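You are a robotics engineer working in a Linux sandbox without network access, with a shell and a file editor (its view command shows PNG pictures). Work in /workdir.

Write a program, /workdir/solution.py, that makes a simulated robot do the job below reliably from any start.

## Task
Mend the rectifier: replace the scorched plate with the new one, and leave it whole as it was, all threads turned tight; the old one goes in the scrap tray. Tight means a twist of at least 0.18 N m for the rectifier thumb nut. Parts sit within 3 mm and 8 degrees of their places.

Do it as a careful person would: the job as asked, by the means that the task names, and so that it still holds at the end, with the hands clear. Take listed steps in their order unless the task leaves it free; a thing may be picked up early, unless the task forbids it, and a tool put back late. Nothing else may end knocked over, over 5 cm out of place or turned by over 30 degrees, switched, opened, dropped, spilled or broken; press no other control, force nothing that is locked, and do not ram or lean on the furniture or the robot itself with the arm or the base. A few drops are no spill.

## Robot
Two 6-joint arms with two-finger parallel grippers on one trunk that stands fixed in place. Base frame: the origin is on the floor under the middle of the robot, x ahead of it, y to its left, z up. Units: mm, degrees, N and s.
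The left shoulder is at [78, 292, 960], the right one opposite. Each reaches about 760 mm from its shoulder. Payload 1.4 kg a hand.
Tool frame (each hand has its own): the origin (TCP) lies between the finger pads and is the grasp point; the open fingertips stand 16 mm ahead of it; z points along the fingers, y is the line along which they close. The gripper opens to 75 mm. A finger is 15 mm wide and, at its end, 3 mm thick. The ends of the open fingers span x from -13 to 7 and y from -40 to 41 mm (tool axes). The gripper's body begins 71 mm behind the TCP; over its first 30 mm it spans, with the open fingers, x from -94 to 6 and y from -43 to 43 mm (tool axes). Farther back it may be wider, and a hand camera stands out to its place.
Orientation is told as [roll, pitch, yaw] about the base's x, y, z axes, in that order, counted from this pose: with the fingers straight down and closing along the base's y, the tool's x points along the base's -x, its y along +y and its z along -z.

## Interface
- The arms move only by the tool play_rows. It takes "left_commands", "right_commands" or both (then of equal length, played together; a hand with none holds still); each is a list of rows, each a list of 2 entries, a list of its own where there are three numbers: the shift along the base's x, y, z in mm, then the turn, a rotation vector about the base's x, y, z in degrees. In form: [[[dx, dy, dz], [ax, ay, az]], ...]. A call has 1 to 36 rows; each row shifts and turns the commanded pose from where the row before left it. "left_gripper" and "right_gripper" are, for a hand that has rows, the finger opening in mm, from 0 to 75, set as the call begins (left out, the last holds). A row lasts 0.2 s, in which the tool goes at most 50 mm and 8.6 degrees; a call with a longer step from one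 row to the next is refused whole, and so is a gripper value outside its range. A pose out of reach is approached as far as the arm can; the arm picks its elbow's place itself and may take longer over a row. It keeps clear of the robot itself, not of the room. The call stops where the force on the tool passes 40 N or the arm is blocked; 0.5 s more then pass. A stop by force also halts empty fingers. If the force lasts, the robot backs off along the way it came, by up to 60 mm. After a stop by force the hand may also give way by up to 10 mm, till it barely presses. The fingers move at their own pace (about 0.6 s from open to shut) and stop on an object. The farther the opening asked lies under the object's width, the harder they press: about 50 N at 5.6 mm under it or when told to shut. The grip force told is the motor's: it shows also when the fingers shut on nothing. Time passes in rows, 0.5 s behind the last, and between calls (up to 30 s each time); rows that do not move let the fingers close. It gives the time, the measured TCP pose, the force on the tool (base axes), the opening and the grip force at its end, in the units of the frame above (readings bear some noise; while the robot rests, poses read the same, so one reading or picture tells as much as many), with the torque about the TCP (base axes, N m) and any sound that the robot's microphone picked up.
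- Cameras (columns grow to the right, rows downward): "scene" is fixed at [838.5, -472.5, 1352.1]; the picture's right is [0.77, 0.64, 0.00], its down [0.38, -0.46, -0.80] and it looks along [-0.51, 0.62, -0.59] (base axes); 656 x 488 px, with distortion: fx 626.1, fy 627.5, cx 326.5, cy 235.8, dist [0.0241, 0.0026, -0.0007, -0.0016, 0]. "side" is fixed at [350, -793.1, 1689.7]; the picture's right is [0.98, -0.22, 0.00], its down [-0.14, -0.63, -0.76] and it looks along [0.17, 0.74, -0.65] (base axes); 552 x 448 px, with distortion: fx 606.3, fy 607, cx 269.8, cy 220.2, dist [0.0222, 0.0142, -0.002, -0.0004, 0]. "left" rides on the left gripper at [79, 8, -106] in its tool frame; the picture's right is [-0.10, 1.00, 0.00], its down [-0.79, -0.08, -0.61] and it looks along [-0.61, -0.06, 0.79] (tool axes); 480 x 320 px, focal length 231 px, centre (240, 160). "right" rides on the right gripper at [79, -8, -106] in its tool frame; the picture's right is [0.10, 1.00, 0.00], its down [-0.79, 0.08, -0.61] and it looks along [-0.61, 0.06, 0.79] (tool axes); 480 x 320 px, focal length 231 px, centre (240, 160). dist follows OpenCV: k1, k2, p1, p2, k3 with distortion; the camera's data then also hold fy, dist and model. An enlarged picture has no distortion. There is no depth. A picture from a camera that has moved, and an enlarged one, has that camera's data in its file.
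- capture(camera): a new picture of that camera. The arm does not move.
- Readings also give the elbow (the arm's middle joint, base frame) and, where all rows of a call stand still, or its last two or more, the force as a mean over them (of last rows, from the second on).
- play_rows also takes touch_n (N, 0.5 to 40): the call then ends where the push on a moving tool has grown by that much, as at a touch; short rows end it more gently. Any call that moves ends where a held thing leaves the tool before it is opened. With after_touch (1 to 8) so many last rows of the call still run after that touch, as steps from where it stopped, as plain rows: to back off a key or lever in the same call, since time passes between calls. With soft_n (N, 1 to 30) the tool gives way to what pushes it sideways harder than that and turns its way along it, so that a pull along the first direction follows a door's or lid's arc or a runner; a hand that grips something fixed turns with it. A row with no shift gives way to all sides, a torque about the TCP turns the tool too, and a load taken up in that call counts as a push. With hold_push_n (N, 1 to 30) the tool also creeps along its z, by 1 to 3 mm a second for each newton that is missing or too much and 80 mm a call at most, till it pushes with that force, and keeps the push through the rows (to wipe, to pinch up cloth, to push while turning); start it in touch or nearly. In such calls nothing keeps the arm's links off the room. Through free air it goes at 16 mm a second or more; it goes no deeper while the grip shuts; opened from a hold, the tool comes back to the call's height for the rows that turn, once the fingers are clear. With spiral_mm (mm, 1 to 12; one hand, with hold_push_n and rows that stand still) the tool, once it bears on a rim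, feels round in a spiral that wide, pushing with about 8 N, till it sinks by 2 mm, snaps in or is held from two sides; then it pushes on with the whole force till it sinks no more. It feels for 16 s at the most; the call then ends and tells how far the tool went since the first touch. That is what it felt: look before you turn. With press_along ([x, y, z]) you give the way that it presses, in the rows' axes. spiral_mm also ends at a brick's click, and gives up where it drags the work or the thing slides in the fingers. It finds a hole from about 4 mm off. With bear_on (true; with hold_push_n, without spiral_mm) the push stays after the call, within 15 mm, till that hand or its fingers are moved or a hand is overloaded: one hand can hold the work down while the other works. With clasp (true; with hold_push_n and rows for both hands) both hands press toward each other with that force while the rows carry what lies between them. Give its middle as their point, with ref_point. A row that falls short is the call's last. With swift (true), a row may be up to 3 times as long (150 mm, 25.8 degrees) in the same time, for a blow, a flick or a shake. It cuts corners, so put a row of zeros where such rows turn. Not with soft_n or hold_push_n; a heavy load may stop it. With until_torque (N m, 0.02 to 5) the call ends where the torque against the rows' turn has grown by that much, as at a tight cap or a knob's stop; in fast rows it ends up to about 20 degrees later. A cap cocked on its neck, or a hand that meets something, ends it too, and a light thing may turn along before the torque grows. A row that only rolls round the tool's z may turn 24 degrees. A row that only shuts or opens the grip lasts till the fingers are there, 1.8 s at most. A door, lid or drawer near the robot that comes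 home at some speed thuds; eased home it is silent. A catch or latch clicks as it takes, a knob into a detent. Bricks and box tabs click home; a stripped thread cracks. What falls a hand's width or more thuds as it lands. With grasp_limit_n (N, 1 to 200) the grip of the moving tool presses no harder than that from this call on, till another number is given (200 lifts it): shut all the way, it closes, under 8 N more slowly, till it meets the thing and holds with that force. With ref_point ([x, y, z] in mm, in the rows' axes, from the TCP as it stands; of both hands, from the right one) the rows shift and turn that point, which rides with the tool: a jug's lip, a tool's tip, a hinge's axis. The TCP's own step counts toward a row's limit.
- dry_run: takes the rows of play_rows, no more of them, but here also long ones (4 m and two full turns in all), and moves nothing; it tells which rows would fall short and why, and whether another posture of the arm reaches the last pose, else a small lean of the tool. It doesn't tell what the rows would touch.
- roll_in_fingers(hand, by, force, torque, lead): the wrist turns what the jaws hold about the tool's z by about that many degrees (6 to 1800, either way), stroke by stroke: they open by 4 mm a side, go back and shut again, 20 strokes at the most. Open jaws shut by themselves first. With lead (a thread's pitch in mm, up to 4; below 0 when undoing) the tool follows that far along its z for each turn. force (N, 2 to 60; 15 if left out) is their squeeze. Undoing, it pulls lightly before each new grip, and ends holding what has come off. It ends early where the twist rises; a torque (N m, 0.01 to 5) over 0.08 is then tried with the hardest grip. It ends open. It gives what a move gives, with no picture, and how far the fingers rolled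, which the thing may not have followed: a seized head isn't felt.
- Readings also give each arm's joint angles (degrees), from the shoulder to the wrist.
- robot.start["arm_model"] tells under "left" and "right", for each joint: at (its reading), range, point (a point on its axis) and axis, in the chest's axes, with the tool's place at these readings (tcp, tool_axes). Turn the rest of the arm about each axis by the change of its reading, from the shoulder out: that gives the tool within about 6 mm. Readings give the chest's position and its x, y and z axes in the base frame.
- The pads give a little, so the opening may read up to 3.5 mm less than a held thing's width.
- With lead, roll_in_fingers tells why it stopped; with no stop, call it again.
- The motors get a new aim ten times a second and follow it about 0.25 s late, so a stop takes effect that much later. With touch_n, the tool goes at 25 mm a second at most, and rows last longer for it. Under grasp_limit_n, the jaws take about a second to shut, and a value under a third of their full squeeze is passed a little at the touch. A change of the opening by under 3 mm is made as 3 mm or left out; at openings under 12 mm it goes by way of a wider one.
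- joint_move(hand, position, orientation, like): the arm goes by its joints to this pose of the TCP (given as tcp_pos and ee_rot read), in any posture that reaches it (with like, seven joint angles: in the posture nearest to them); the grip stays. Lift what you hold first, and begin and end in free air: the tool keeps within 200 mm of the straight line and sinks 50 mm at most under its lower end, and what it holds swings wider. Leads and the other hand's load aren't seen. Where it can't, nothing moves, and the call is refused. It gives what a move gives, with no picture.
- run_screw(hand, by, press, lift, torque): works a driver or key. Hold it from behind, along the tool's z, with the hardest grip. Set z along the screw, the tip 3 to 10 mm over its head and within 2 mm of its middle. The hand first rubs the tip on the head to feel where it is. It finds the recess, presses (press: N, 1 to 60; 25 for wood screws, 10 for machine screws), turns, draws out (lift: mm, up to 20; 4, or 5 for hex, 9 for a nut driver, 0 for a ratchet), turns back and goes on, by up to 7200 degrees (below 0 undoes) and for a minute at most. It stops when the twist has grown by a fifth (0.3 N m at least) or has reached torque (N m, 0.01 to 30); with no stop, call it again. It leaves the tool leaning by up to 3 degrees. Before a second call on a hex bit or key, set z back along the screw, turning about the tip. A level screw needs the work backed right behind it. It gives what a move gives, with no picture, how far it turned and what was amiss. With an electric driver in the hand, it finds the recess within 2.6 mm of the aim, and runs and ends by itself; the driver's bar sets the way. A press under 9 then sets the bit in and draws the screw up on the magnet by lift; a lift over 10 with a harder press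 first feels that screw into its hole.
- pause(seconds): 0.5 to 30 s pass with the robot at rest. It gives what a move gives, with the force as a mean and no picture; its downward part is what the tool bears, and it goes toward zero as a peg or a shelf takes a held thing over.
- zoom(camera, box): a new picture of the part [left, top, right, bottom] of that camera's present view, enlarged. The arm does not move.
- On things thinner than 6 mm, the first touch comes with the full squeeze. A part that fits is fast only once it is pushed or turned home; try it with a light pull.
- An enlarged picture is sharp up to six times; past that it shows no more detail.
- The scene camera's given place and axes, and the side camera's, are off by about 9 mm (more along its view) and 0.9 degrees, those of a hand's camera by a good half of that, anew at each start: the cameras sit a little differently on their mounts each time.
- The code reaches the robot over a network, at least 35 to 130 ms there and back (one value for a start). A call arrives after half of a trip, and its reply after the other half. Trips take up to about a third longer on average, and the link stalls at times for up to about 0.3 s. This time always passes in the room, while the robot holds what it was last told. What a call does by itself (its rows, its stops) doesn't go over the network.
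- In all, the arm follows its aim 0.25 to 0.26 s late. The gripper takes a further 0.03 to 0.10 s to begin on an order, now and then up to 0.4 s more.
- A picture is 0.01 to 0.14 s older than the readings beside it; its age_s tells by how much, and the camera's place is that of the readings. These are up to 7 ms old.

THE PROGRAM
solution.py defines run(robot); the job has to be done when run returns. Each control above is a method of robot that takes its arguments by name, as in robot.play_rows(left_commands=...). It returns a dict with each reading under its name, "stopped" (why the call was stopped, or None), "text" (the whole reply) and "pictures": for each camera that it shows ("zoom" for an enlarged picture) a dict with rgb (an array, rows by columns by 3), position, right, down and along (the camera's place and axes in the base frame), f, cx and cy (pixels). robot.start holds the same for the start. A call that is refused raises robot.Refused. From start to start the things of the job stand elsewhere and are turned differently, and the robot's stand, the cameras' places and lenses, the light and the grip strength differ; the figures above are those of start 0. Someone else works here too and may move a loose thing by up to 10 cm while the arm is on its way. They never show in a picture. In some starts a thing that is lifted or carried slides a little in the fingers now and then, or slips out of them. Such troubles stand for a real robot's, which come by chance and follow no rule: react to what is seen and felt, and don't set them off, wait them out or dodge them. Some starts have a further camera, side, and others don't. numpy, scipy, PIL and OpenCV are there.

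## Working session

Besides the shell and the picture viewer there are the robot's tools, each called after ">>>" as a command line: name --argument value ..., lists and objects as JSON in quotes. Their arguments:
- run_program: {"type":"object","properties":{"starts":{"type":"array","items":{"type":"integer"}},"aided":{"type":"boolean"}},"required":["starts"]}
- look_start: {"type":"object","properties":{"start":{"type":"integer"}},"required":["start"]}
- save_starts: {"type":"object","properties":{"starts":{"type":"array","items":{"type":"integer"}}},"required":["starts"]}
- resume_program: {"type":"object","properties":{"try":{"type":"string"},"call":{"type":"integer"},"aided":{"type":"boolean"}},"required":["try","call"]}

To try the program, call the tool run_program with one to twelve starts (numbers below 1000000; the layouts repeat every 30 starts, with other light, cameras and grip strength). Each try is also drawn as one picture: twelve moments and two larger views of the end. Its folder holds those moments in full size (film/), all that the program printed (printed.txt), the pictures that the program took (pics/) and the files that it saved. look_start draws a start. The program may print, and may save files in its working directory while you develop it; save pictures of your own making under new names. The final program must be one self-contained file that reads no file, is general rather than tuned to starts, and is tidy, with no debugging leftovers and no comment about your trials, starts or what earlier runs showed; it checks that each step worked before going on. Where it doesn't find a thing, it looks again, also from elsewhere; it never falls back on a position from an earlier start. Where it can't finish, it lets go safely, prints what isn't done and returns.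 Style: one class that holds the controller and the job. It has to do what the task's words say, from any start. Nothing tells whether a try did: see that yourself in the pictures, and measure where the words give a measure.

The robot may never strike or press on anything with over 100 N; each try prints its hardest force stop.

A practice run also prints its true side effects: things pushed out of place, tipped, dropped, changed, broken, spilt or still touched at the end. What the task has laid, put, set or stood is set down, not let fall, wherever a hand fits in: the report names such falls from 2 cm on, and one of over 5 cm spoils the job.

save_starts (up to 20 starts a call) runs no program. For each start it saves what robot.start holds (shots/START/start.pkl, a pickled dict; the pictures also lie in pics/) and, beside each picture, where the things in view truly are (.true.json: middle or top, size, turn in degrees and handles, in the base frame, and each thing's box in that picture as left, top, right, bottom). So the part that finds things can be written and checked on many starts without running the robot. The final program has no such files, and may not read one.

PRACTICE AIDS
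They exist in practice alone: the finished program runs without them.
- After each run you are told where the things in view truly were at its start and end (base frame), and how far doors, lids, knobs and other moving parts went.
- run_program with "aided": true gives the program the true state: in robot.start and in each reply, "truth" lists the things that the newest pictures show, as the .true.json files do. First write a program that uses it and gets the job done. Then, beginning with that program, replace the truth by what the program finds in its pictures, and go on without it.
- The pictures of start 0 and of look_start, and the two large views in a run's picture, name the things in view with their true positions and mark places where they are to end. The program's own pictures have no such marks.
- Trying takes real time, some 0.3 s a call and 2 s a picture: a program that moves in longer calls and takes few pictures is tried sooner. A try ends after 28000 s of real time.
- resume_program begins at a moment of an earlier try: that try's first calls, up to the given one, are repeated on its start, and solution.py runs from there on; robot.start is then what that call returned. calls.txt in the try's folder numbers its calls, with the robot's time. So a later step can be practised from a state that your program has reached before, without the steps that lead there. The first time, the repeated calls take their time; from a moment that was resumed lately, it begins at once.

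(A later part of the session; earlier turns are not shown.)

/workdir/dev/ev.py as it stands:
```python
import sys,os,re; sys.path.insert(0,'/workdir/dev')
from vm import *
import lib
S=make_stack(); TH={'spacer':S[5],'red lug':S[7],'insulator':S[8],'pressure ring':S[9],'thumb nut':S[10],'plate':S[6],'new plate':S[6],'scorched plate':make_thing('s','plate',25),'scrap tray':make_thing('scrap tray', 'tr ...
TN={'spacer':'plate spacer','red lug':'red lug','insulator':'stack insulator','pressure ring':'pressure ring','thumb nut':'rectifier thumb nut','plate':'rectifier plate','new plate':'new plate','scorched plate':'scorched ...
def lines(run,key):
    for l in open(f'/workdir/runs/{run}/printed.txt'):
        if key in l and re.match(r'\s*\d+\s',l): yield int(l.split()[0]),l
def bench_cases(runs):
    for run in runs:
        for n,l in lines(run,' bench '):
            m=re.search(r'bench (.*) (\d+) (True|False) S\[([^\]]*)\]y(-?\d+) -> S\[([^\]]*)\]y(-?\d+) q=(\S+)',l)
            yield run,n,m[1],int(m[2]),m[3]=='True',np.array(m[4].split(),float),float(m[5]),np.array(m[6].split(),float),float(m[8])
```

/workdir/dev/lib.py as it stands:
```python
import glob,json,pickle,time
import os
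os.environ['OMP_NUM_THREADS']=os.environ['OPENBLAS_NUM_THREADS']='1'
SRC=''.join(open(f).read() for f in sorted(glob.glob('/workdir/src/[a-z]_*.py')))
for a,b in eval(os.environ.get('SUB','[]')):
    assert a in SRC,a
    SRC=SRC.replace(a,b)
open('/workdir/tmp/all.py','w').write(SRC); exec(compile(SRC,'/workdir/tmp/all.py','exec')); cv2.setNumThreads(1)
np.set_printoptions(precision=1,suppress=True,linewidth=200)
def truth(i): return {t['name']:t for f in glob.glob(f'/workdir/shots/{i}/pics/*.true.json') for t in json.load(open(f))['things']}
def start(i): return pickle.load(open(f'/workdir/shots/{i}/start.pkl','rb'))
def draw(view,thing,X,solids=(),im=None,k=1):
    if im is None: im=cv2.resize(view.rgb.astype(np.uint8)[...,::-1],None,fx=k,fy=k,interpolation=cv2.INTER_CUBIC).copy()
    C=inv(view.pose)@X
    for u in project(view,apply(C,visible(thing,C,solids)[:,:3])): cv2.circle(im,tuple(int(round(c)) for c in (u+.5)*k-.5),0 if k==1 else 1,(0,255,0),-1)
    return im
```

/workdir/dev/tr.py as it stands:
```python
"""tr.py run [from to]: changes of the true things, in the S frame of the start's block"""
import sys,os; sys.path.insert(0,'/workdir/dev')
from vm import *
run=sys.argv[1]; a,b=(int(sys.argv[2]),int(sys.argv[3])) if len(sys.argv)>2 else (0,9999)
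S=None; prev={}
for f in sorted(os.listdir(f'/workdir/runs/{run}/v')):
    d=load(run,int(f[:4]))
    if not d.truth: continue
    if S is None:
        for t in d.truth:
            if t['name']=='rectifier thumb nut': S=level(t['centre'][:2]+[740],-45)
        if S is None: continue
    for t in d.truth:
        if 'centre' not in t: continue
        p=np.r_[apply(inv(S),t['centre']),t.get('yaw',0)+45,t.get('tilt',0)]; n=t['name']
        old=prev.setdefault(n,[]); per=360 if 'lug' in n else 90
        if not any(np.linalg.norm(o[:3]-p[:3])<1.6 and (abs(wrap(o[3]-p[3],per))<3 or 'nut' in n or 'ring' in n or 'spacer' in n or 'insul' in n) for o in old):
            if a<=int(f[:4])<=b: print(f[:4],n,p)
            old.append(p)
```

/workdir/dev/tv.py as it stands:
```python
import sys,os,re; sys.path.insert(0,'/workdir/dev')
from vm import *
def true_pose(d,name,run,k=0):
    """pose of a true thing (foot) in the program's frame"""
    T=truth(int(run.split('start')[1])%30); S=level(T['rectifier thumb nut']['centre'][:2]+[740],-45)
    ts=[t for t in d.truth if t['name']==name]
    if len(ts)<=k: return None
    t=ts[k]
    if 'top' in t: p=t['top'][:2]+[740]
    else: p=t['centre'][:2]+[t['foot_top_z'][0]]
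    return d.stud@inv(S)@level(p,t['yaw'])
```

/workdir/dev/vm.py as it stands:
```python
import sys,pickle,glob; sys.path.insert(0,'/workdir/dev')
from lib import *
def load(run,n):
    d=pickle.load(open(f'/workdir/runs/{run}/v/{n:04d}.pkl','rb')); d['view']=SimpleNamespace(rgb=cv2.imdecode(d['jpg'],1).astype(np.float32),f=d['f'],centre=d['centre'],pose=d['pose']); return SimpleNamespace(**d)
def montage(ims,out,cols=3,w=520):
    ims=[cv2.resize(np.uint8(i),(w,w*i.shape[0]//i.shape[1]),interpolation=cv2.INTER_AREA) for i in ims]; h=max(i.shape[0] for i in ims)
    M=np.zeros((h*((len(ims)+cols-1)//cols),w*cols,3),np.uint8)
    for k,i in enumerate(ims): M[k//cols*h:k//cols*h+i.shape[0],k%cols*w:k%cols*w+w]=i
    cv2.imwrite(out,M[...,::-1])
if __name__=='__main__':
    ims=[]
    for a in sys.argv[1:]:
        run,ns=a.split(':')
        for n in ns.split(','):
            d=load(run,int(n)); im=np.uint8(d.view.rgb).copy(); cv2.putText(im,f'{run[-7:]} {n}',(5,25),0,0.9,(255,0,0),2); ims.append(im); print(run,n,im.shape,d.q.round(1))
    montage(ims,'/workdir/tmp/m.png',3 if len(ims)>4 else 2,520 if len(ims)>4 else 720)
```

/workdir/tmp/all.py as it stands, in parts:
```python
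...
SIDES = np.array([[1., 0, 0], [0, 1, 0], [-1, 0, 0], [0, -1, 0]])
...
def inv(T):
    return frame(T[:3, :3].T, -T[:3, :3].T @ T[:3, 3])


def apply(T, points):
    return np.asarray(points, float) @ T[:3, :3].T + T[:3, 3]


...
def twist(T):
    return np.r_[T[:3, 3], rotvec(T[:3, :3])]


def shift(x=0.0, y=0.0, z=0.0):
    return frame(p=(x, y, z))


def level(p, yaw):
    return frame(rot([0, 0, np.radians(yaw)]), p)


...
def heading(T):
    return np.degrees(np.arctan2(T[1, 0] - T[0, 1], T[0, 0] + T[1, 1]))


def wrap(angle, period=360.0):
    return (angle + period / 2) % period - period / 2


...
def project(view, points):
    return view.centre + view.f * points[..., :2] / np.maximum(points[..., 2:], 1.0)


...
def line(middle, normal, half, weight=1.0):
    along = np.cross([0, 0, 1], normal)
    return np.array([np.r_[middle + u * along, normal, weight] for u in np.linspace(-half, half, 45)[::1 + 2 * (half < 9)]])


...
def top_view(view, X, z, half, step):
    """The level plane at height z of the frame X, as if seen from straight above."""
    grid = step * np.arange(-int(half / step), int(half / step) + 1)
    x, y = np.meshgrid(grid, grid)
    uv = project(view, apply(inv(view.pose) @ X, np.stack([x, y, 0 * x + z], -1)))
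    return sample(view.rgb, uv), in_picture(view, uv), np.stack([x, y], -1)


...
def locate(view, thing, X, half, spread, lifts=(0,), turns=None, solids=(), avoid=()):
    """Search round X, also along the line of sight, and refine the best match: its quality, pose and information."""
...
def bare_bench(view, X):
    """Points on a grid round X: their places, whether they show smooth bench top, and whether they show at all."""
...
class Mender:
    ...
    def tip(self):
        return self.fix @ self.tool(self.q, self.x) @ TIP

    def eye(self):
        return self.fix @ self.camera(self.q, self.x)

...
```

View /workdir/tmp/m.png

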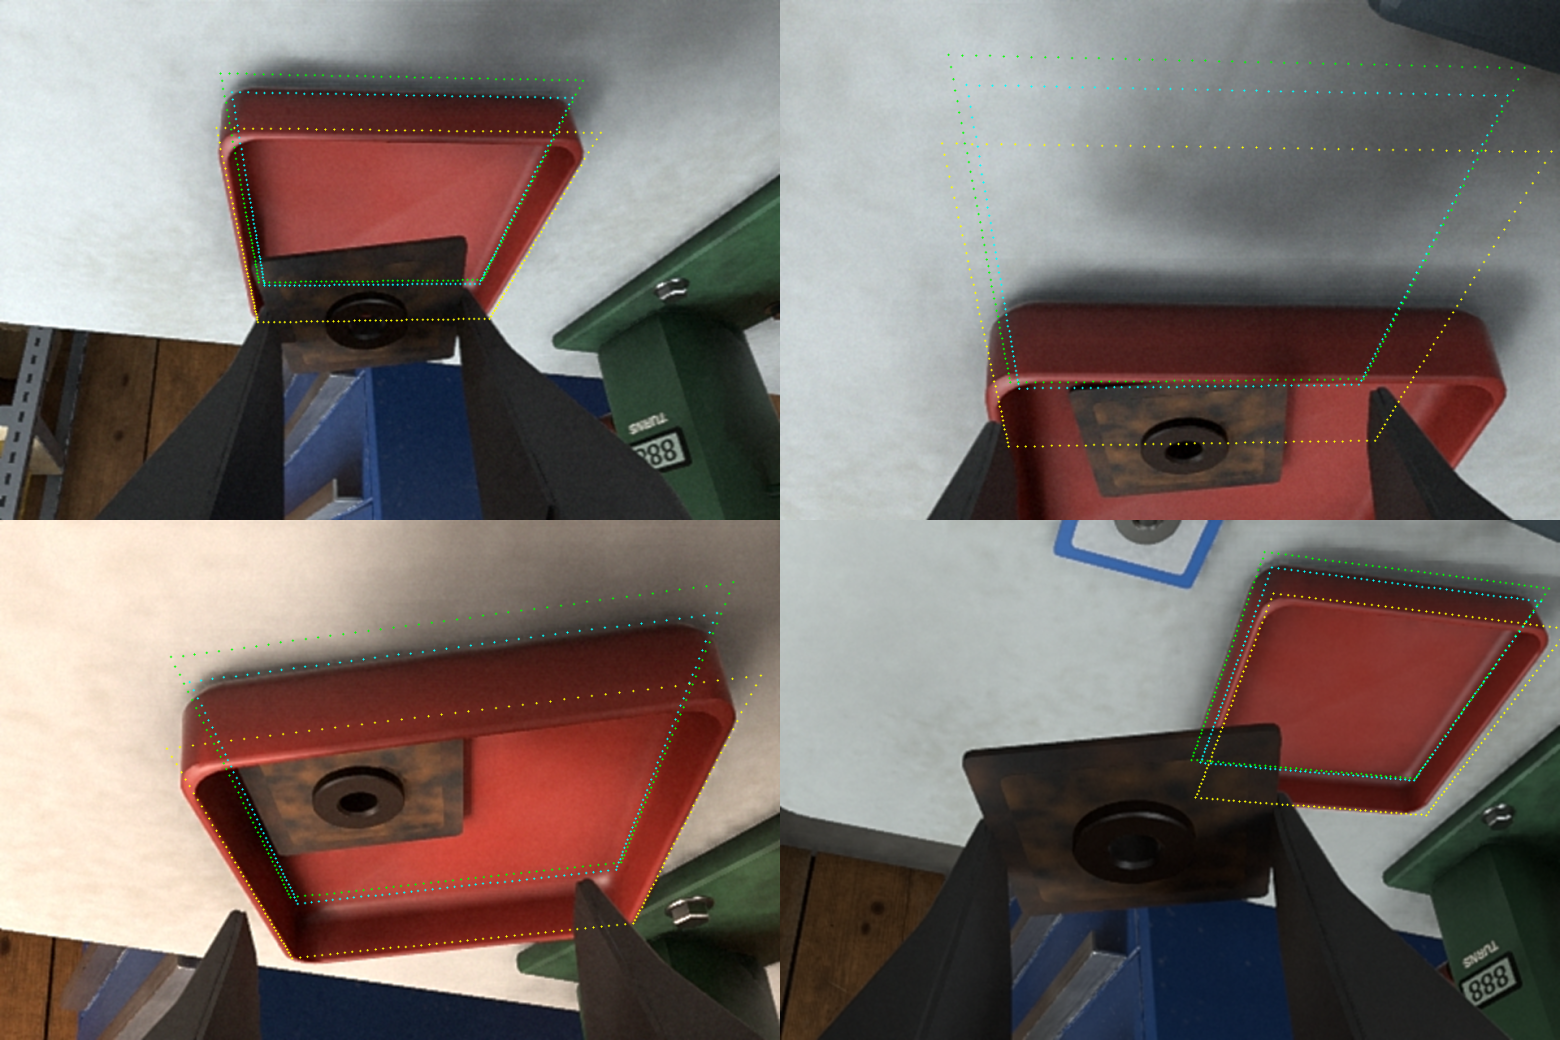

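```bash
cd /workdir; cat > tmp/t6.py <<'E'
import sys; sys.path.insert(0,'/workdir/dev')
from tv import *
for run,n in (('024_start43',208),('024_start43',213),('024_start32',204)):
    d=load(run,n); v=d.view
    print(n,v.f,v.centre,d.half,d.gap,project(v,apply(inv(v.pose)@d.tip,[[0,-d.gap/2-1.6,0],[0,d.gap/2+1.6,0]])), apply(inv(d.stud),d.tip[:3,3]),apply(inv(d.stud),d.X[:3,3]))
    print([ (t['name'],t.get('centre',t.get('top'))) for t in d.truth if 'scr' in t['name'] or 'scor' in t['name']])
E
python tmp/t6.py; ls runs/024_start43/pics | sed -n '1,6p'; ls runs/024_start43/pics | grep -n "^2[01]"; awk '$1>=207 && $1<=214' runs/024_start43/plays.txt
```

```text
208 324.6 [217.  224.1] 101 48.8 [[164.7 187.5]
 [284.9 176.4]] [136.1 -35.6  69.1] [173.7  -9.8  15.3]
[('scorched plate', [552.0, 88.0, 811.0]), ('scrap', [593.0, 79.0, 744.0]), ('scrap tray', [593.0, 79.0, 751.0])]
213 514.0 [237.3 315.1] 61 61.8 [[131.3 259.2]
 [369.3 237.3]] [135.3 -34.8  67.9] [164.8 -24.3  11. ]
[('scorched plate', [579.0, 77.0, 748.0]), ('scrap', [593.0, 79.0, 744.0]), ('scrap tray', [593.0, 79.0, 751.0])]
204 462.6 [235.5 285.5] 61 61.7 [[146.1 239.3]
 [360.1 220.2]] [145.6   3.7  52.8] [166.   15.2  10.8]
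[('scorched plate', [642.0, 59.0, 748.0]), ('scrap', [664.0, 78.0, 744.0]), ('scrap tray', [664.0, 78.0, 751.0])]
000_left.json
000_left.png
000_right.json
000_right.png
000_scene.json
000_scene.png
105:203_zoom.json
106:203_zoom.png
107:204_zoom.json
108:204_zoom.png
109:209_zoom.json
110:209_zoom.png
111:211_zoom.json
112:211_zoom.png
113:213_zoom.json
114:213_zoom.png
115:214_zoom.json
116:214_zoom.png
117:215_zoom.json
118:215_zoom.png
119:216_zoom.json
120:216_zoom.png
121:217_zoom.json
122:217_zoom.png
123:218_zoom.json
124:218_zoom.png
207 16 [22.1 55.8 60.3 42.1 89.7  1.3] [-0.15 -0.42  0.14  0.35 -0.42 -0.68] [-1.3  0.3  2.8] 48.8 [-1.1, -0.6, -0.2]
210 10 [22.3 71.2 42.7 44.7 90.3  1.6] [-0.16  0.82 -2.08  1.59 -0.05 -0.03] [0.1 1.7 1.4] 48.8 [-0.5, -0.3, 0.2]
211 1 [22.3 71.  43.3 44.4 90.3  1.6] [-0.16  0.58 -1.52  1.26 -0.05 -0.03] [-0.3  1.5  1.2] 61.8 [1.2, 0.5, 0.6]
212 9 [22.1 55.  62.2 40.4 90.1  1.6] [-0.16 -1.18  2.03 -1.38 -0.03 -0.39] [-2.1  1.   1.6] 61.8 [-4.3, 2.1, -0.2]
214 1 [22.  55.1 60.7 41.  90.1  1.6] [-0.2  -1.06  0.57 -0.75 -0.04 -0.38] [2.  3.2 7.8] 71.8 [-2.9, 0.1, -0.4]
```

```bash
cd /workdir; cd runs/024_start43; sed -n 206,217p calls.txt; for n in 209 211 213 214 215; do cat pics/${n}_zoom.json | tr -d ' \n' | cut -c1-420; echo; done; ls pics | grep -c png; cd /workdir; python - <<'E'
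import sys; sys.path.insert(0,'/workdir/dev')
from tv import *
import os
for f in sorted(os.listdir('runs/024_start43/v'))[-12:]:
    d=load('024_start43',int(f[:4])); print(f,d.view.pose[:3,3],d.view.pose[:3,2]*100)
E
```

```text
206 428.7 s play_rows
207 432.8 s play_rows
208 432.8 s zoom
209 433.0 s zoom
210 436.1 s play_rows
211 437.0 s play_rows
212 439.4 s play_rows
213 439.5 s zoom
214 440.6 s play_rows
215 443.6 s play_rows
216 443.7 s zoom
217 447.3 s play_rows
{"position":[407.5,297.4,989.3],"right":[0.7521,0.657,-0.0514],"down":[0.4345,-0.4357,0.7883],"along":[0.4956,-0.6152,-0.6131],"f":578.3,"cx":232.5,"cy":362.5,"age_s":0.029}

{"position":[262.0,261.8,860.2],"right":[0.7544,0.6554,-0.0362],"down":[0.4364,-0.4596,0.7736],"along":[0.4903,-0.5994,-0.6327],"f":660.9,"cx":220.0,"cy":280.0,"age_s":0.045}

{"position":[222.8,272.8,1031.0],"right":[0.2782,0.9604,-0.0141],"down":[0.8368,-0.2351,0.4945],"along":[0.4716,-0.1494,-0.8691],"f":430.3,"cx":221.4,"cy":234.4,"age_s":0.032}

{"position":[222.8,272.7,1031.0],"right":[0.2788,0.9603,-0.0141],"down":[0.8366,-0.2356,0.4947],"along":[0.4717,-0.1498,-0.869],"f":440.6,"cx":445.7,"cy":213.3,"age_s":0.041}

{"position":[222.8,272.7,1031.0],"right":[0.2789,0.9602,-0.0141],"down":[0.8366,-0.2356,0.4947],"along":[0.4718,-0.1498,-0.8689],"f":560.7,"cx":196.4,"cy":53.3,"age_s":0.03}

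78
0198.pkl [298.6 244.7 855.9] [ 55.5 -65.  -52. ]
0200.pkl [429.2 289.5 981.3] [ 56.5 -63.3 -52.9]
0202.pkl [428.8 293.1 918.5] [ 55.7 -63.5 -53.5]
0208.pkl [469.7 137.2 881.7] [ 82.2 -39.6 -41. ]
0209.pkl [469.7 137.2 881.7] [ 82.2 -39.6 -41. ]
0213.pkl [468.4 137.5 879.2] [ 82.9 -39.  -40.1]
0216.pkl [431.6 290.8 982.8] [ 56.2 -63.1 -53.5]
0219.pkl [431.6 291.4 983.3] [ 55.8 -63.4 -53.5]
0222.pkl [431.4 290.8 983.5] [ 55.7 -63.5 -53.5]
0225.pkl [431.2 290.9 983.7] [ 56.  -63.3 -53.4]
0228.pkl [431.5 290.4 983.8] [ 56.  -63.4 -53.3]
0231.pkl [430.2 290.7 986.1] [ 56.3 -63.4 -53. ]
```

```bash
cd /workdir/runs/024_start43; grep -l '"f": *514\|"f": *324' pics/*.json | while read f; do echo $f; cat $f | tr -d ' \n'; echo; done; ls pics/*.png | tail -22 | tr '\n' ' '
```

```text
pics/016_zoom.json
{"position":[238.7,269.9,989.3],"right":[0.2801,0.9599,0.0062],"down":[0.6093,-0.1827,0.7717],"along":[0.7419,-0.2124,-0.636],"f":514.0,"cx":208.9,"cy":215.6,"age_s":0.05}
pics/019_zoom.json
{"position":[239.6,269.6,988.6],"right":[0.2786,0.9603,0.011],"down":[0.6049,-0.1843,0.7746],"along":[0.7459,-0.2092,-0.6323],"f":514.0,"cx":211.1,"cy":217.8,"age_s":0.036}
pics/176_zoom.json
{"position":[383.4,195.5,855.0],"right":[0.7537,0.657,-0.0161],"down":[0.4056,-0.4459,0.7979],"along":[0.517,-0.608,-0.6026],"f":514.0,"cx":191.1,"cy":271.1,"age_s":0.035}
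pics/245_zoom.json
{"position":[449.6,147.0,884.3],"right":[0.4415,0.897,0.0228],"down":[0.4479,-0.2422,0.8606],"along":[0.7775,-0.3698,-0.5087],"f":324.6,"cx":217.5,"cy":224.6,"age_s":0.054}
pics/250_zoom.json
{"position":[448.7,147.5,882.1],"right":[0.4352,0.9,0.0275],"down":[0.4407,-0.2395,0.8651],"along":[0.7852,-0.3643,-0.5008],"f":514.0,"cx":237.8,"cy":315.6,"age_s":0.054}
pics/213_zoom.png pics/214_zoom.png pics/215_zoom.png pics/216_zoom.png pics/217_zoom.png pics/218_zoom.png pics/220_zoom.png pics/222_zoom.png pics/229_zoom.png pics/230_zoom.png pics/234_zoom.png pics/236_zoom.png pics/239_zoom.png pics/245_zoom.png pics/246_zoom.png pics/250_zoom.png pics/254_zoom.png pics/257_zoom.png pics/260_zoom.png pics/263_zoom.png pics/266_zoom.png pics/270_zoom.png 
```

View /workdir/runs/024_start43/film.png

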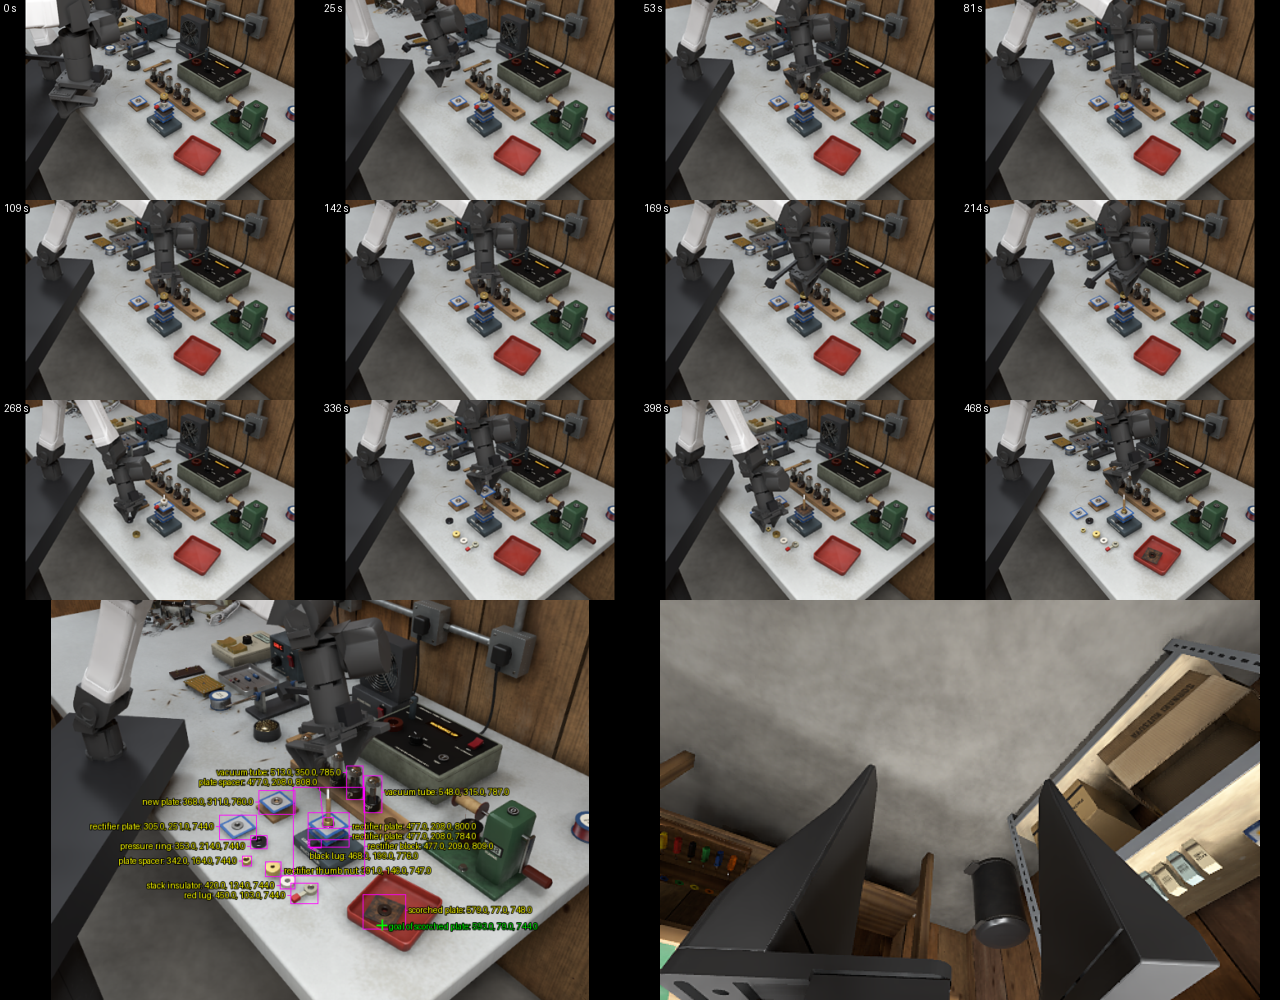

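```bash
cd /workdir; cat > tmp/t7.py <<'E'
import sys; sys.path.insert(0,'/workdir/dev')
from ev import *
from tv import true_pose
run='024_start43'
d=load(run,213); v=d.view
P=true_pose(d,'scorched plate',run); print('true',apply(inv(d.stud),P[:3,3]),heading(inv(d.stud)@P))
for lifts in ((-30,),(-15,),(0,),(15,),(30,)):
    q,X,H=locate(v,TH['scorched plate'],P,90,(50,50,0.3),lifts)
    print(lifts,round(q,2),apply(inv(d.stud),X[:3,3]),np.degrees(twist(inv(P)@X)[3:]))
import PIL.Image as I
a=[np.array(I.open(f'runs/{run}/pics/{n}_zoom.png').convert('RGB')) for n in (245,246,250)]
montage(a+[v.rgb],'tmp/m.png',2,600)
E
python tmp/t7.py
```

```text
true [165.5 -21.2   4. ] 23.0
(-30,) 0.48 [202.9  80.2 -21. ] [-3.6 -4.4 80.7]
(-15,) 0.44 [184.7  63.8  -5.6] [-0.9 -0.9 79.3]
(0,) 0.51 [248.7   6.1   1.5] [ 3.6 -6.3  0.4]
(15,) 0.52 [209.6  -9.7  24.3] [-8.7  4.  88.8]
(30,) 0.82 [196.1 -11.9  35.2] [-0.4 -4.  -0.5]
```

View /workdir/tmp/m.png

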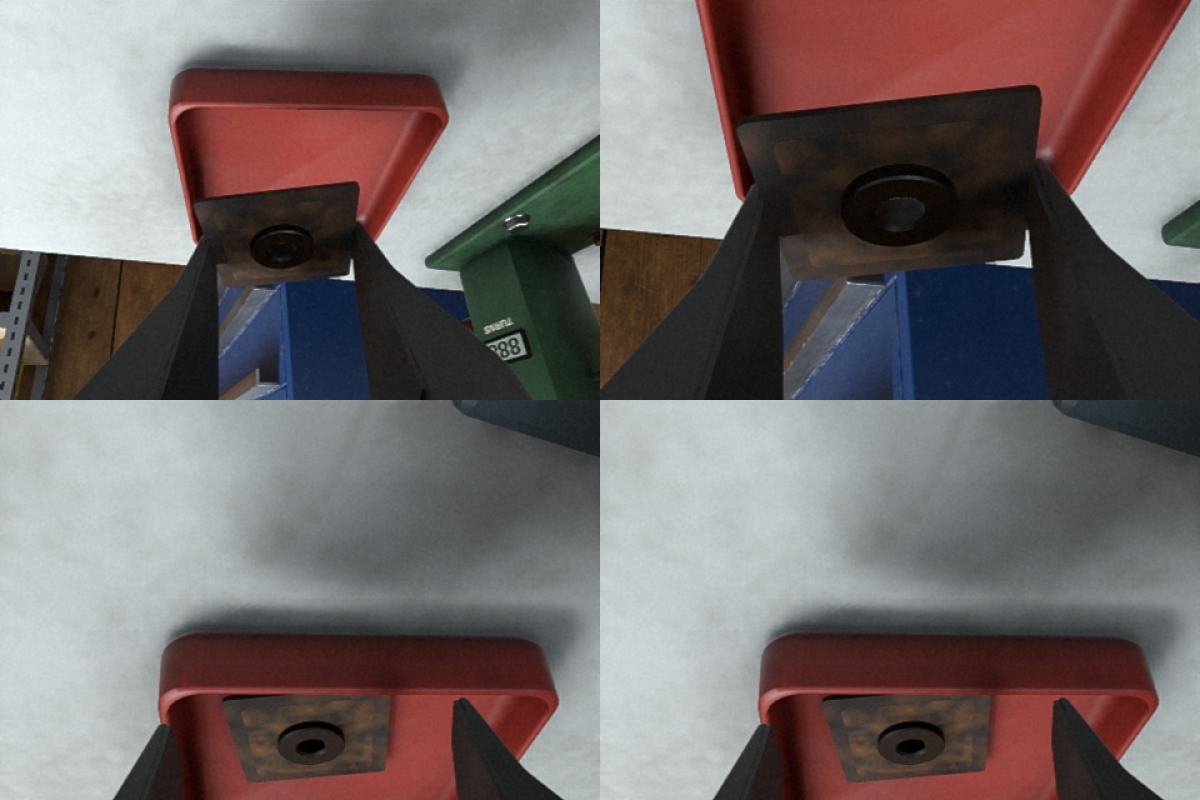

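```bash
cd /workdir; cat > tmp/t8.py <<'E'
import sys; sys.path.insert(0,'/workdir/dev')
from ev import *
from tv import true_pose
import lib
runs=[os.path.basename(p) for p in sorted(glob.glob('runs/02[34]*'))]
cases=[]
for run,n,name,half,ok,g,gy,r,q in bench_cases(runs):
    if name=='scrap tray' and n>30 and half==40:
        d=load(run,n); X=true_pose(d,'scrap',run)
        if X is not None: cases.append((run,n,d,X,q))
print(len(cases))
T=TH['scrap tray']; o0=lib.outline
for hb,zb,hr,zr in ((54,1,54.5,19),(52,3,54.5,21.5),(52,2,54,21.5),(51,2,54,21),(53,4,55,22)):
    def outline(thing,eye):
        return np.vstack([line(n*hb+[0,0,zb],n,42) if eye@n>58 else line(n*hr+[0,0,zr],n,44) for n in SIDES])
    lib.outline=outline; T.height=zr
    R=[]
    for run,n,d,X,q0 in cases:
        q,Y,H=locate(d.view,T,X@shift(5,-4),20,(20,4,0.02))
        E=inv(level(X[:3,3],heading(d.tip)))@Y
        R.append(np.r_[q*10,E[:3,3],wrap(heading(Y)-heading(X),90)])
    R=np.array(R); print((hb,zb,hr,zr),'mean',R.mean(0),'sd',R.std(0),'qmin',R[:,0].min().round(1))
print(R)
E
python tmp/t8.py
```

```text
16
(54, 1, 54.5, 19) mean [ 5.5  4.3 -1.2  2.8 -0.1] sd [1.2 7.3 4.5 3.7 0.9] qmin 3.3
(52, 3, 54.5, 21.5) mean [ 6.1 -2.4 -1.4  3.1  0.1] sd [0.8 2.5 2.5 0.9 0.4] qmin 4.7
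(52, 2, 54, 21.5) mean [ 5.7 -0.4 -1.7  2.9  0.1] sd [1.2 3.9 3.3 1.8 0.4] qmin 3.0
(51, 2, 54, 21) mean [ 5.2  3.1 -1.3  2.3  0.1] sd [1.2 9.1 3.9 2.9 0.5] qmin 3.1
(53, 4, 55, 22) mean [ 6.1 -1.5 -1.1  1.8  0. ] sd [0.8 1.8 2.6 0.7 0.5] qmin 4.7
[[ 6.5  0.4 -1.7  1.4  0.1]
 [ 6.5 -2.1 -0.6  1.  -0.3]
 [ 5.2 -5.9  1.5  2.2  0.3]
 [ 5.7  0.8  2.5  1.6  0.4]
 [ 4.7  0.8 -1.   0.8 -0.5]
 [ 5.6  1.3  0.1  0.7 -0.4]
 [ 7.1 -1.9 -4.   2.5  0.5]
 [ 5.6 -0.5 -5.5  1.8 -0. ]
 [ 5.5 -2.  -2.8  1.6  0.1]
 [ 6.  -4.  -4.8  2.1 -0. ]
 [ 5.7 -1.6 -2.9  2.8  0.3]
 [ 5.3 -2.7  0.8  2.5 -0.7]
 [ 7.  -1.  -1.5  0.8 -0.8]
 [ 7.2 -2.6  2.8  2.4  0.7]
 [ 6.3 -2.4  3.   2.5  0.7]
 [ 7.5 -0.6 -3.2  2.6  0.5]]
```

```bash
cd /workdir; grep "free_spot\|bench .* 12 " runs/024_start39/printed.txt | cut -c1-140 | head -24; ls runs/024_start39/v | tail -40 | tr '\n' ' '
```

```text
  18   29.8   free_spot 30 50 ()
  20   34.1   < free_spot  -> S[ -68. -104.    0.]y0 
  84  216.3       free_spot 17.7 25.7
  86  222.0       < free_spot  -> S[-92. -64.   0.]y0 
  91  228.5       bench thumb nut 12 True S[-100.4  -65.6    1.6]y-0 -> S[-101.4  -65.1    2.4]y-0 q=0.76
 100  245.7       free_spot 19 27.0
 102  249.4       < free_spot  -> S[ -60. -112.    0.]y0 
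 107  255.8       bench pressure ring 12 True S[ -61.4 -110.9    1. ]y-0 -> S[ -62.3 -109.9    1.5]y-0 q=0.82
 118  278.4       free_spot 17 25.0
 120  282.2       < free_spot  -> S[-108. -120.    0.]y0 
 125  288.7       bench insulator 12 True S[-113.2 -119.4    4.1]y-0 -> S[-112.6 -120.7    0.6]y-0 q=0.76
 133  307.1       free_spot 16 37.5
 139  315.9       < free_spot  -> S[-212.  -40.    0.]y0 
 144  322.5       bench red lug 12 True S[-218.8  -32.     3.9]y-0 -> S[-220.5  -32.5    1. ]y-2 q=0.86
 152  342.4       free_spot 30 38.0
 156  349.8       < free_spot  -> S[-172.  -88.    0.]y0 
 161  356.4       bench plate 12 True S[-175.6  -89.2    1.8]y-0 -> S[-176.4  -88.     0.6]y-0 q=0.94
 170  376.6       free_spot 13 21.0
 172  380.4       XX free_spot 13 21.0 RuntimeError('there is no room on the bench') tip S[-155.1  -57.8  125.4]y-0 gap 14.8 F [1.7, -0.1, -
 172  380.4         free_spot 13 21.0
 174  383.3         XX free_spot 13 21.0 RuntimeError('there is no room on the bench') tip S[-153.9  -56.6  129.6]y-0 gap 14.8 F [0.2, 0.0, 
 174  383.3         free_spot 13 21.0
 176  386.1         XX free_spot 13 21.0 RuntimeError('there is no room on the bench') tip S[-154.2  -56.9  129.2]y-0 gap 14.8 F [1.1, -0.3,
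 176  386.1         free_spot 13 21.0
0046.pkl 0053.pkl 0063.pkl 0070.pkl 0077.pkl 0086.pkl 0087.pkl 0091.pkl 0093.pkl 0095.pkl 0102.pkl 0103.pkl 0107.pkl 0109.pkl 0111.pkl 0120.pkl 0121.pkl 0125.pkl 0127.pkl 0129.pkl 0135.pkl 0137.pkl 0139.pkl 0140.pkl 0144.pkl 0146.pkl 0148.pkl 0154.pkl 0156.pkl 0157.pkl 0161.pkl 0163.pkl 0165.pkl 0172.pkl 0174.pkl 0176.pkl 0178.pkl 0180.pkl 0182.pkl 0184.pkl 
```

```bash
cd /workdir; cat > tmp/t9.py <<'E'
import sys; sys.path.insert(0,'/workdir/dev')
from tv import *
ims=[]
for run,n in (('024_start39',86),('024_start39',135),('024_start39',172),('024_start37',79),('024_start37',140),('024_start43',169)):
    d=load(run,n); grid,bare,seen=bare_bench(d.view,d.stud); rgb=top_view(d.view,d.stud,0,280,2.0)[0]
    im=rgb*seen[...,None]; im[bare]=im[bare]*[.6,1,.6]; im=cv2.resize(np.uint8(im)[::-1],None,fx=2,fy=2).copy()
    for k in range(-200,201,100): cv2.line(im,(280+k,0),(280+k,560),(255,0,255)); cv2.line(im,(0,280+k),(560,280+k),(255,0,255))
    ims.append(im)
montage(ims,'/workdir/tmp/m.png',3,520)
E
python tmp/t9.py
```

```text
(no output)
```

View /workdir/tmp/m.png

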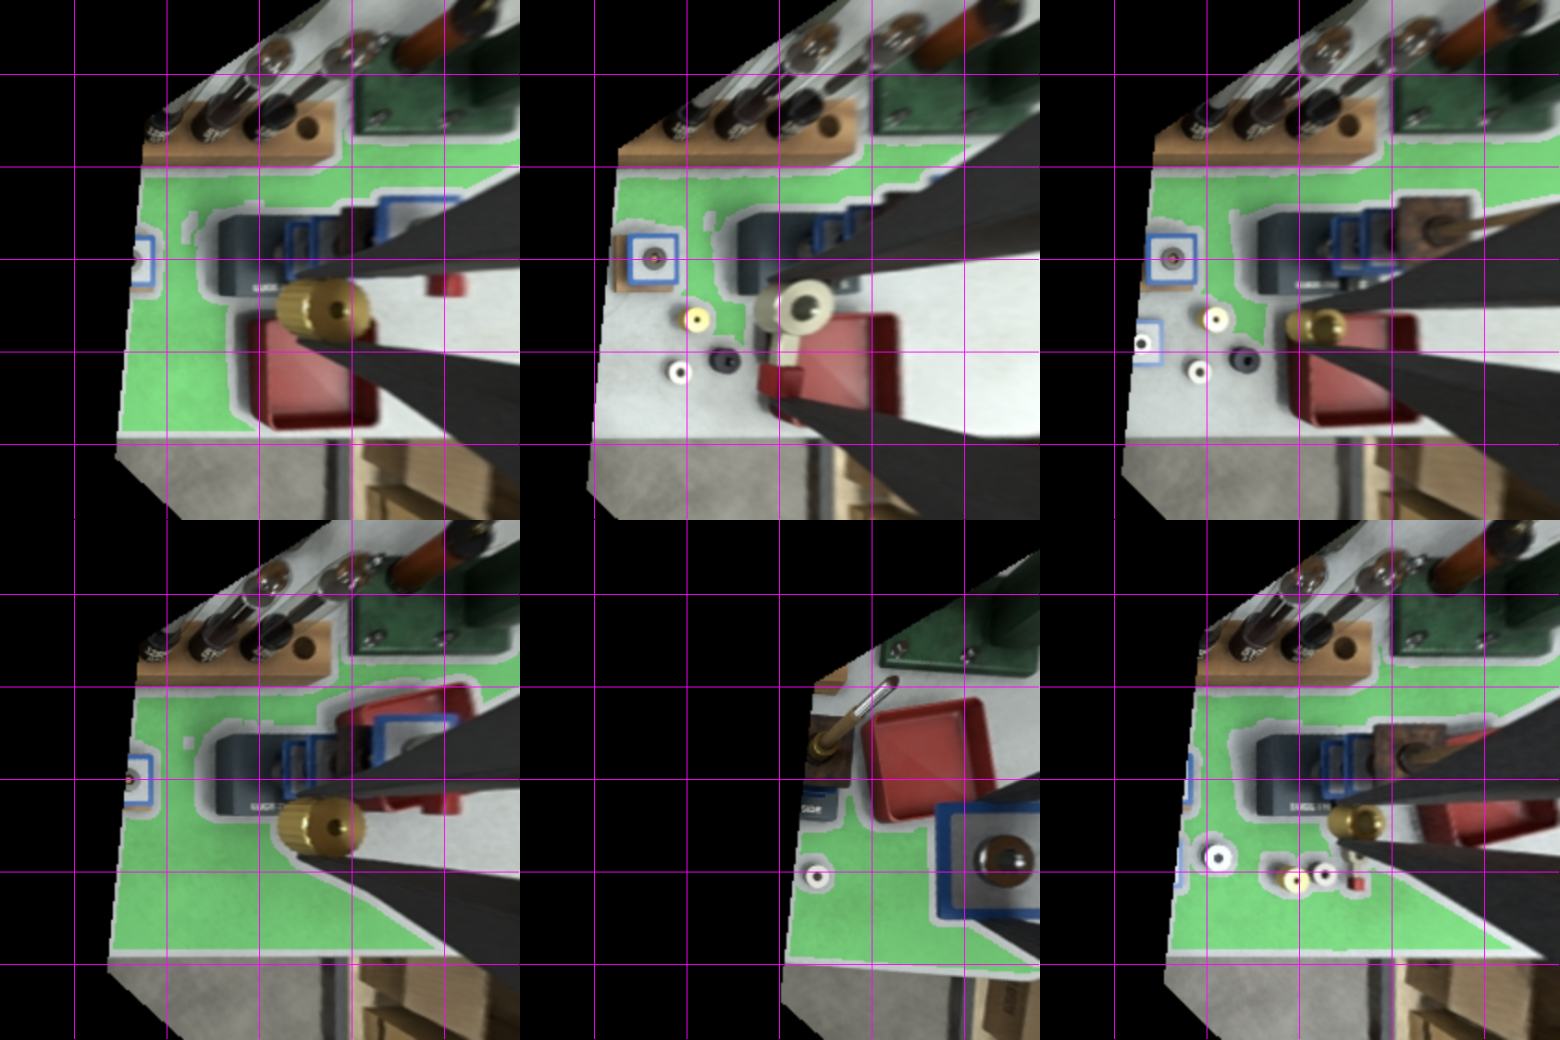

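```bash
cd /workdir; for r in 024_start37 024_start49 024_start56 023_start3 023_start5; do echo == $r; grep "twist\|tighten\|see_on_stud view thumb" runs/$r/printed.txt | tail -16 | cut -c1-130; python dev/tr.py $r 300 999 | grep "lug\|plate\|block" | tail -6; done
```

```text
== 024_start37
 397  850.3     twist 0.01 aim -15.9 is -15.3 tip S[ -5.    1.5 124.6]y-15 gap 24.8 F [-1.3, 1.3, -0.6] T 0.01
 398  852.3     twist 0.05 aim -35.9 is -35.3 tip S[ -4.1   2.7 124.5]y-35 gap 24.8 F [0.0, -0.3, 0.0] T 0.05
 399  853.7   < tighten  -> False 
 401  857.3   < see_on_stud view thumb nut -> S[  0.    0.  120.5]y-0 
 401  857.3   tighten 120.5 50.5 -79.5
 403  861.8     twist 0.07 aim 72.1 is 72.9 tip S[ -1.6  -2.5 125.5]y73 gap 24.1 F [-0.5, -0.1, 2.2] T 0.07
 404  863.7     twist 0.05 aim 50.1 is 50.8 tip S[ -2.5  -2.3 125.3]y51 gap 24.1 F [1.3, 0.4, 0.8] T 0.05
 405  865.7     twist 0.04 aim 28.1 is 28.7 tip S[ -3.3  -1.2 125.2]y29 gap 24.1 F [-1.2, 0.7, 1.9] T 0.04
 406  867.7     twist 0.06 aim 6.1 is 7.0 tip S[ -3.4  -0.4 125.1]y7 gap 24.1 F [-1.5, 1.3, -0.3] T 0.06
 407  869.7     twist 0.13 aim -15.9 is -14.4 tip S[ -3.7   0.5 125. ]y-14 gap 24.1 F [-2.0, 0.8, -0.2] T 0.13
 408  871.8     twist 0.27 aim -35.9 is -33.4 tip S[ -3.1   1.9 125.3]y-33 gap 24.1 F [-0.6, -0.6, -0.1] T 0.27
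 409  873.1   < tighten  -> False 
 410  876.9   tighten 120.2 50.5 -79.5
 412  879.8     twist 0.46 aim 72.1 is 75.4 tip S[ -1.4  -1.7 125.6]y75 gap 24.1 F [-0.4, -0.6, 1.8] T 0.46
 413  881.7     twist 0.41 aim 72.1 is 74.7 tip S[ -1.1  -1.4 124.9]y75 gap 24.1 F [0.3, -2.6, 5.0] T 0.41
 414  883.1   < tighten  -> True 
0417 rectifier plate [ 0.  0. 92. -3.  0.]
0417 red lug [  0.  -14.1 100.   -3.    0. ]
== 024_start49
 450  935.8     twist 0.05 aim -55.5 is -55.1 tip S[ -2.5   3.5 124.5]y-55 gap 24.1 F [-2.6, 0.2, 0.0] T 0.04
 451  937.2   < tighten  -> False 
 453  941.3   < see_on_stud view thumb nut -> S[  0.    0.  120.7]y-0 
 453  941.3   tighten 120.7 29.9 -100.1
 455  945.4     twist 0.06 aim 52.5 is 53.7 tip S[ -2.9  -2.6 125.8]y54 gap 24.5 F [0.3, 0.0, 2.9] T 0.06
 456  947.4     twist -0.00 aim 30.5 is 31.4 tip S[ -3.8  -1.5 125.7]y31 gap 24.5 F [-0.1, 1.0, 0.9] T 0.0
 457  949.4     twist 0.04 aim 8.5 is 9.3 tip S[ -4.2   0.1 125.5]y9 gap 24.5 F [0.5, -0.7, 2.7] T 0.04
 458  951.5     twist 0.07 aim -13.5 is -12.3 tip S[ -3.8   0.9 125.6]y-12 gap 24.5 F [-1.3, 0.6, 0.8] T 0.07
 459  953.5     twist 0.09 aim -35.5 is -34.0 tip S[ -3.3   2.5 125.3]y-34 gap 24.5 F [-2.0, 0.7, 1.9] T 0.08
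 460  955.5     twist 0.28 aim -55.5 is -53.0 tip S[ -3.4   4.8 125.3]y-53 gap 24.1 F [-1.6, 0.2, 0.6] T 0.27
 461  956.9   < tighten  -> False 
 462  960.6   tighten 120.3 29.9 -100.1
 464  964.1     twist 0.31 aim 52.5 is 55.3 tip S[ -5.2  -3.5 124.5]y55 gap 24.8 F [-1.3, 0.6, 1.9] T 0.31
 465  965.7     twist 0.21 aim 52.5 is 54.6 tip S[ -5.1  -3.7 124. ]y55 gap 24.8 F [-0.5, -0.4, 6.4] T 0.21
 466  967.4     twist 0.47 aim 46.5 is 49.9 tip S[ -5.5  -3.  123.9]y50 gap 24.8 F [-2.3, 0.8, 6.0] T 0.47
 467  968.8   < tighten  -> True 
0470 plate spacer [-1.4  1.4 68.  -5.   0. ]
0470 new plate [-2.1  2.1 76.  -5.   0. ]
0470 plate spacer [-1.4  1.4 84.  18.   0. ]
0470 rectifier plate [-1.4  2.8 92.  -5.   0. ]
0470 red lug [ -2.1 -12.  100.   -4.    0. ]
0470 rectifier block [-2.1  2.1 69.  -5.   0. ]
== 024_start56
 439  924.6   < tighten  -> False 
 441  928.2   < see_on_stud view thumb nut -> S[  0.    0.  120.9]y-0 
 441  928.2   tighten 120.9 43.8 -86.2
 443  932.3     twist 0.03 aim 66.5 is 67.1 tip S[ -1.7  -1.8 125.8]y67 gap 24.3 F [1.8, -0.6, 2.2] T 0.03
 444  934.3     twist 0.06 aim 44.5 is 45.2 tip S[ -2.7  -1.2 125.7]y45 gap 24.3 F [-0.6, -0.1, 1.2] T 0.06
 445  936.3     twist 0.05 aim 22.5 is 23.0 tip S[ -3.4  -0.  125.6]y23 gap 24.3 F [-0.9, 0.1, 2.2] T 0.05
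 446  938.3     twist 0.03 aim 0.5 is 1.3 tip S[ -3.4   0.7 125.4]y1 gap 24.3 F [-0.9, 0.0, 0.8] T 0.03
 447  940.3     twist 0.21 aim -21.5 is -19.9 tip S[ -3.6   3.1 125.1]y-20 gap 24.3 F [-0.8, 0.4, -0.4] T 0.21
 448  941.9     twist 0.09 aim -21.5 is -20.3 tip S[ -3.4   3.2 124.7]y-20 gap 24.3 F [-1.7, 0.2, 4.6] T 0.08
 449  943.9     twist 0.32 aim -41.5 is -38.9 tip S[ -2.7   3.6 124.7]y-39 gap 24.3 F [0.5, 0.4, 4.9] T 0.32
 450  945.3   < tighten  -> False 
 451  948.9   tighten 120.6 43.8 -86.2
 453  951.9     twist 0.35 aim 66.5 is 69.0 tip S[ -0.4  -2.8 125. ]y69 gap 24.3 F [1.6, -0.7, 2.8] T 0.35
 454  953.5     twist 0.26 aim 66.5 is 68.0 tip S[ -0.4  -2.5 124.1]y68 gap 24.3 F [-1.2, -1.0, 6.6] T 0.26
 455  955.1     twist 0.44 aim 60.5 is 63.4 tip S[ -1.   -2.2 124.4]y63 gap 24.0 F [0.4, -0.3, 5.6] T 0.44
 456  956.5   < tighten  -> True 
0459 plate spacer [ 0.  -2.8 68.  -4.   0. ]
0459 new plate [ 0.  -2.8 76.  -4.   0. ]
0459 plate spacer [-0.7 -2.1 84.  -5.   0. ]
0459 rectifier plate [ 0.  -2.8 92.  -5.   0. ]
0459 red lug [ -1.4 -15.6 100.   -5.    0. ]
0459 rectifier block [ 0.7 -2.1 69.  -5.   0. ]
== 023_start3
  43   85.0         < see_on_stud view thumb nut -> S[  0.    0.  120.4]y-0 
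  50  109.6         < see_on_stud view thumb nut -> S[  0.    0.  122.6]y-0 
  59  137.6         < see_on_stud view thumb nut -> S[  0.    0.  123.4]y0 
  69  167.8         < see_on_stud view thumb nut -> S[  0.    0.  125.3]y-0 
  82  201.7         < see_on_stud view thumb nut -> S[  0.    0.  124.9]y0 
 379  748.0       < see_on_stud view thumb nut -> S[  0.    0.  127.8]y-0 
 381  750.8   < see_on_stud view thumb nut -> S[  0.    0.  127.9]y-0 
 390  778.5   < see_on_stud view thumb nut -> S[  0.    0.  126.4]y-0 
 397  801.9   < see_on_stud view thumb nut -> S[  0.    0.  125.7]y-0 
 406  831.7   < see_on_stud view thumb nut -> S[  0.    0.  124.7]y-0 
 413  850.1   < see_on_stud view thumb nut -> S[  0.   0. 124.]y0 
 420  873.8   < see_on_stud view thumb nut -> S[  0.    0.  122.2]y-0 
 427  900.3   < see_on_stud view thumb nut -> S[  0.    0.  121.9]y-0 
 434  928.6   < see_on_stud view thumb nut -> S[  0.    0.  119.9]y0 
 439  941.4   tighten 120 52.6
 445  950.1   < tighten  -> True 
0434 plate spacer [ 1.4 -1.4 52.  -2.   0. ]
0434 rectifier plate [ 1.4 -1.4 60.  -2.   0. ]
0434 plate spacer [ 0.7 -2.1 68.  -2.   0. ]
0434 new plate [ 1.4 -1.4 76.  -2.   0. ]
0434 rectifier plate [ 0.7 -2.1 92.   0.   0. ]
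0434 rectifier block [ 1.4 -1.4 69.  -2.   0. ]
== 023_start5
 602  986.9   < see_on_stud view thumb nut -> S[  0.    0.  124.2]y-0 
 609 1005.5   < see_on_stud view thumb nut -> S[  0.    0.  125.3]y-0 
 619 1025.5   < see_on_stud view thumb nut -> S[  0.    0.  125.3]y0 
 626 1047.0   < see_on_stud view thumb nut -> S[  0.    0.  124.5]y0 
 633 1061.6   < see_on_stud view thumb nut -> S[  0.    0.  123.4]y-0 
 643 1085.9   < see_on_stud view thumb nut -> S[  0.   0. 123.]y-0 
 650 1103.3   < see_on_stud view thumb nut -> S[  0.    0.  122.9]y0 
 660 1123.7   < see_on_stud view thumb nut -> S[  0.   0. 123.]y-0 
 672 1147.9   < see_on_stud view thumb nut -> S[  0.    0.  122.8]y-0 
 679 1162.4   < see_on_stud view thumb nut -> S[  0.   0. 123.]y0 
 686 1185.7   < see_on_stud view thumb nut -> S[  0.    0.  122.3]y0 
 690 1195.9   tighten 121.6 44.2
 711 1232.7   < tighten  -> False 
 716 1247.7   < see_on_stud view thumb nut -> S[  0.    0.  121.7]y0 
 725 1279.7   tighten 120.6 44.2
 732 1290.5   < tighten  -> True 
0466 plate rest [-140.    -4.2   11.    -1.     0. ]
0488 plate rest [-121.6   -9.9   11.    -3.     0. ]
0501 plate rest [-116.    -5.7   11.    -3.     0. ]
0602 red lug [  0.7 -13.4  99.    3.    0. ]
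0686 red lug [ -0.7 -13.4 100.   -3.    0. ]
```

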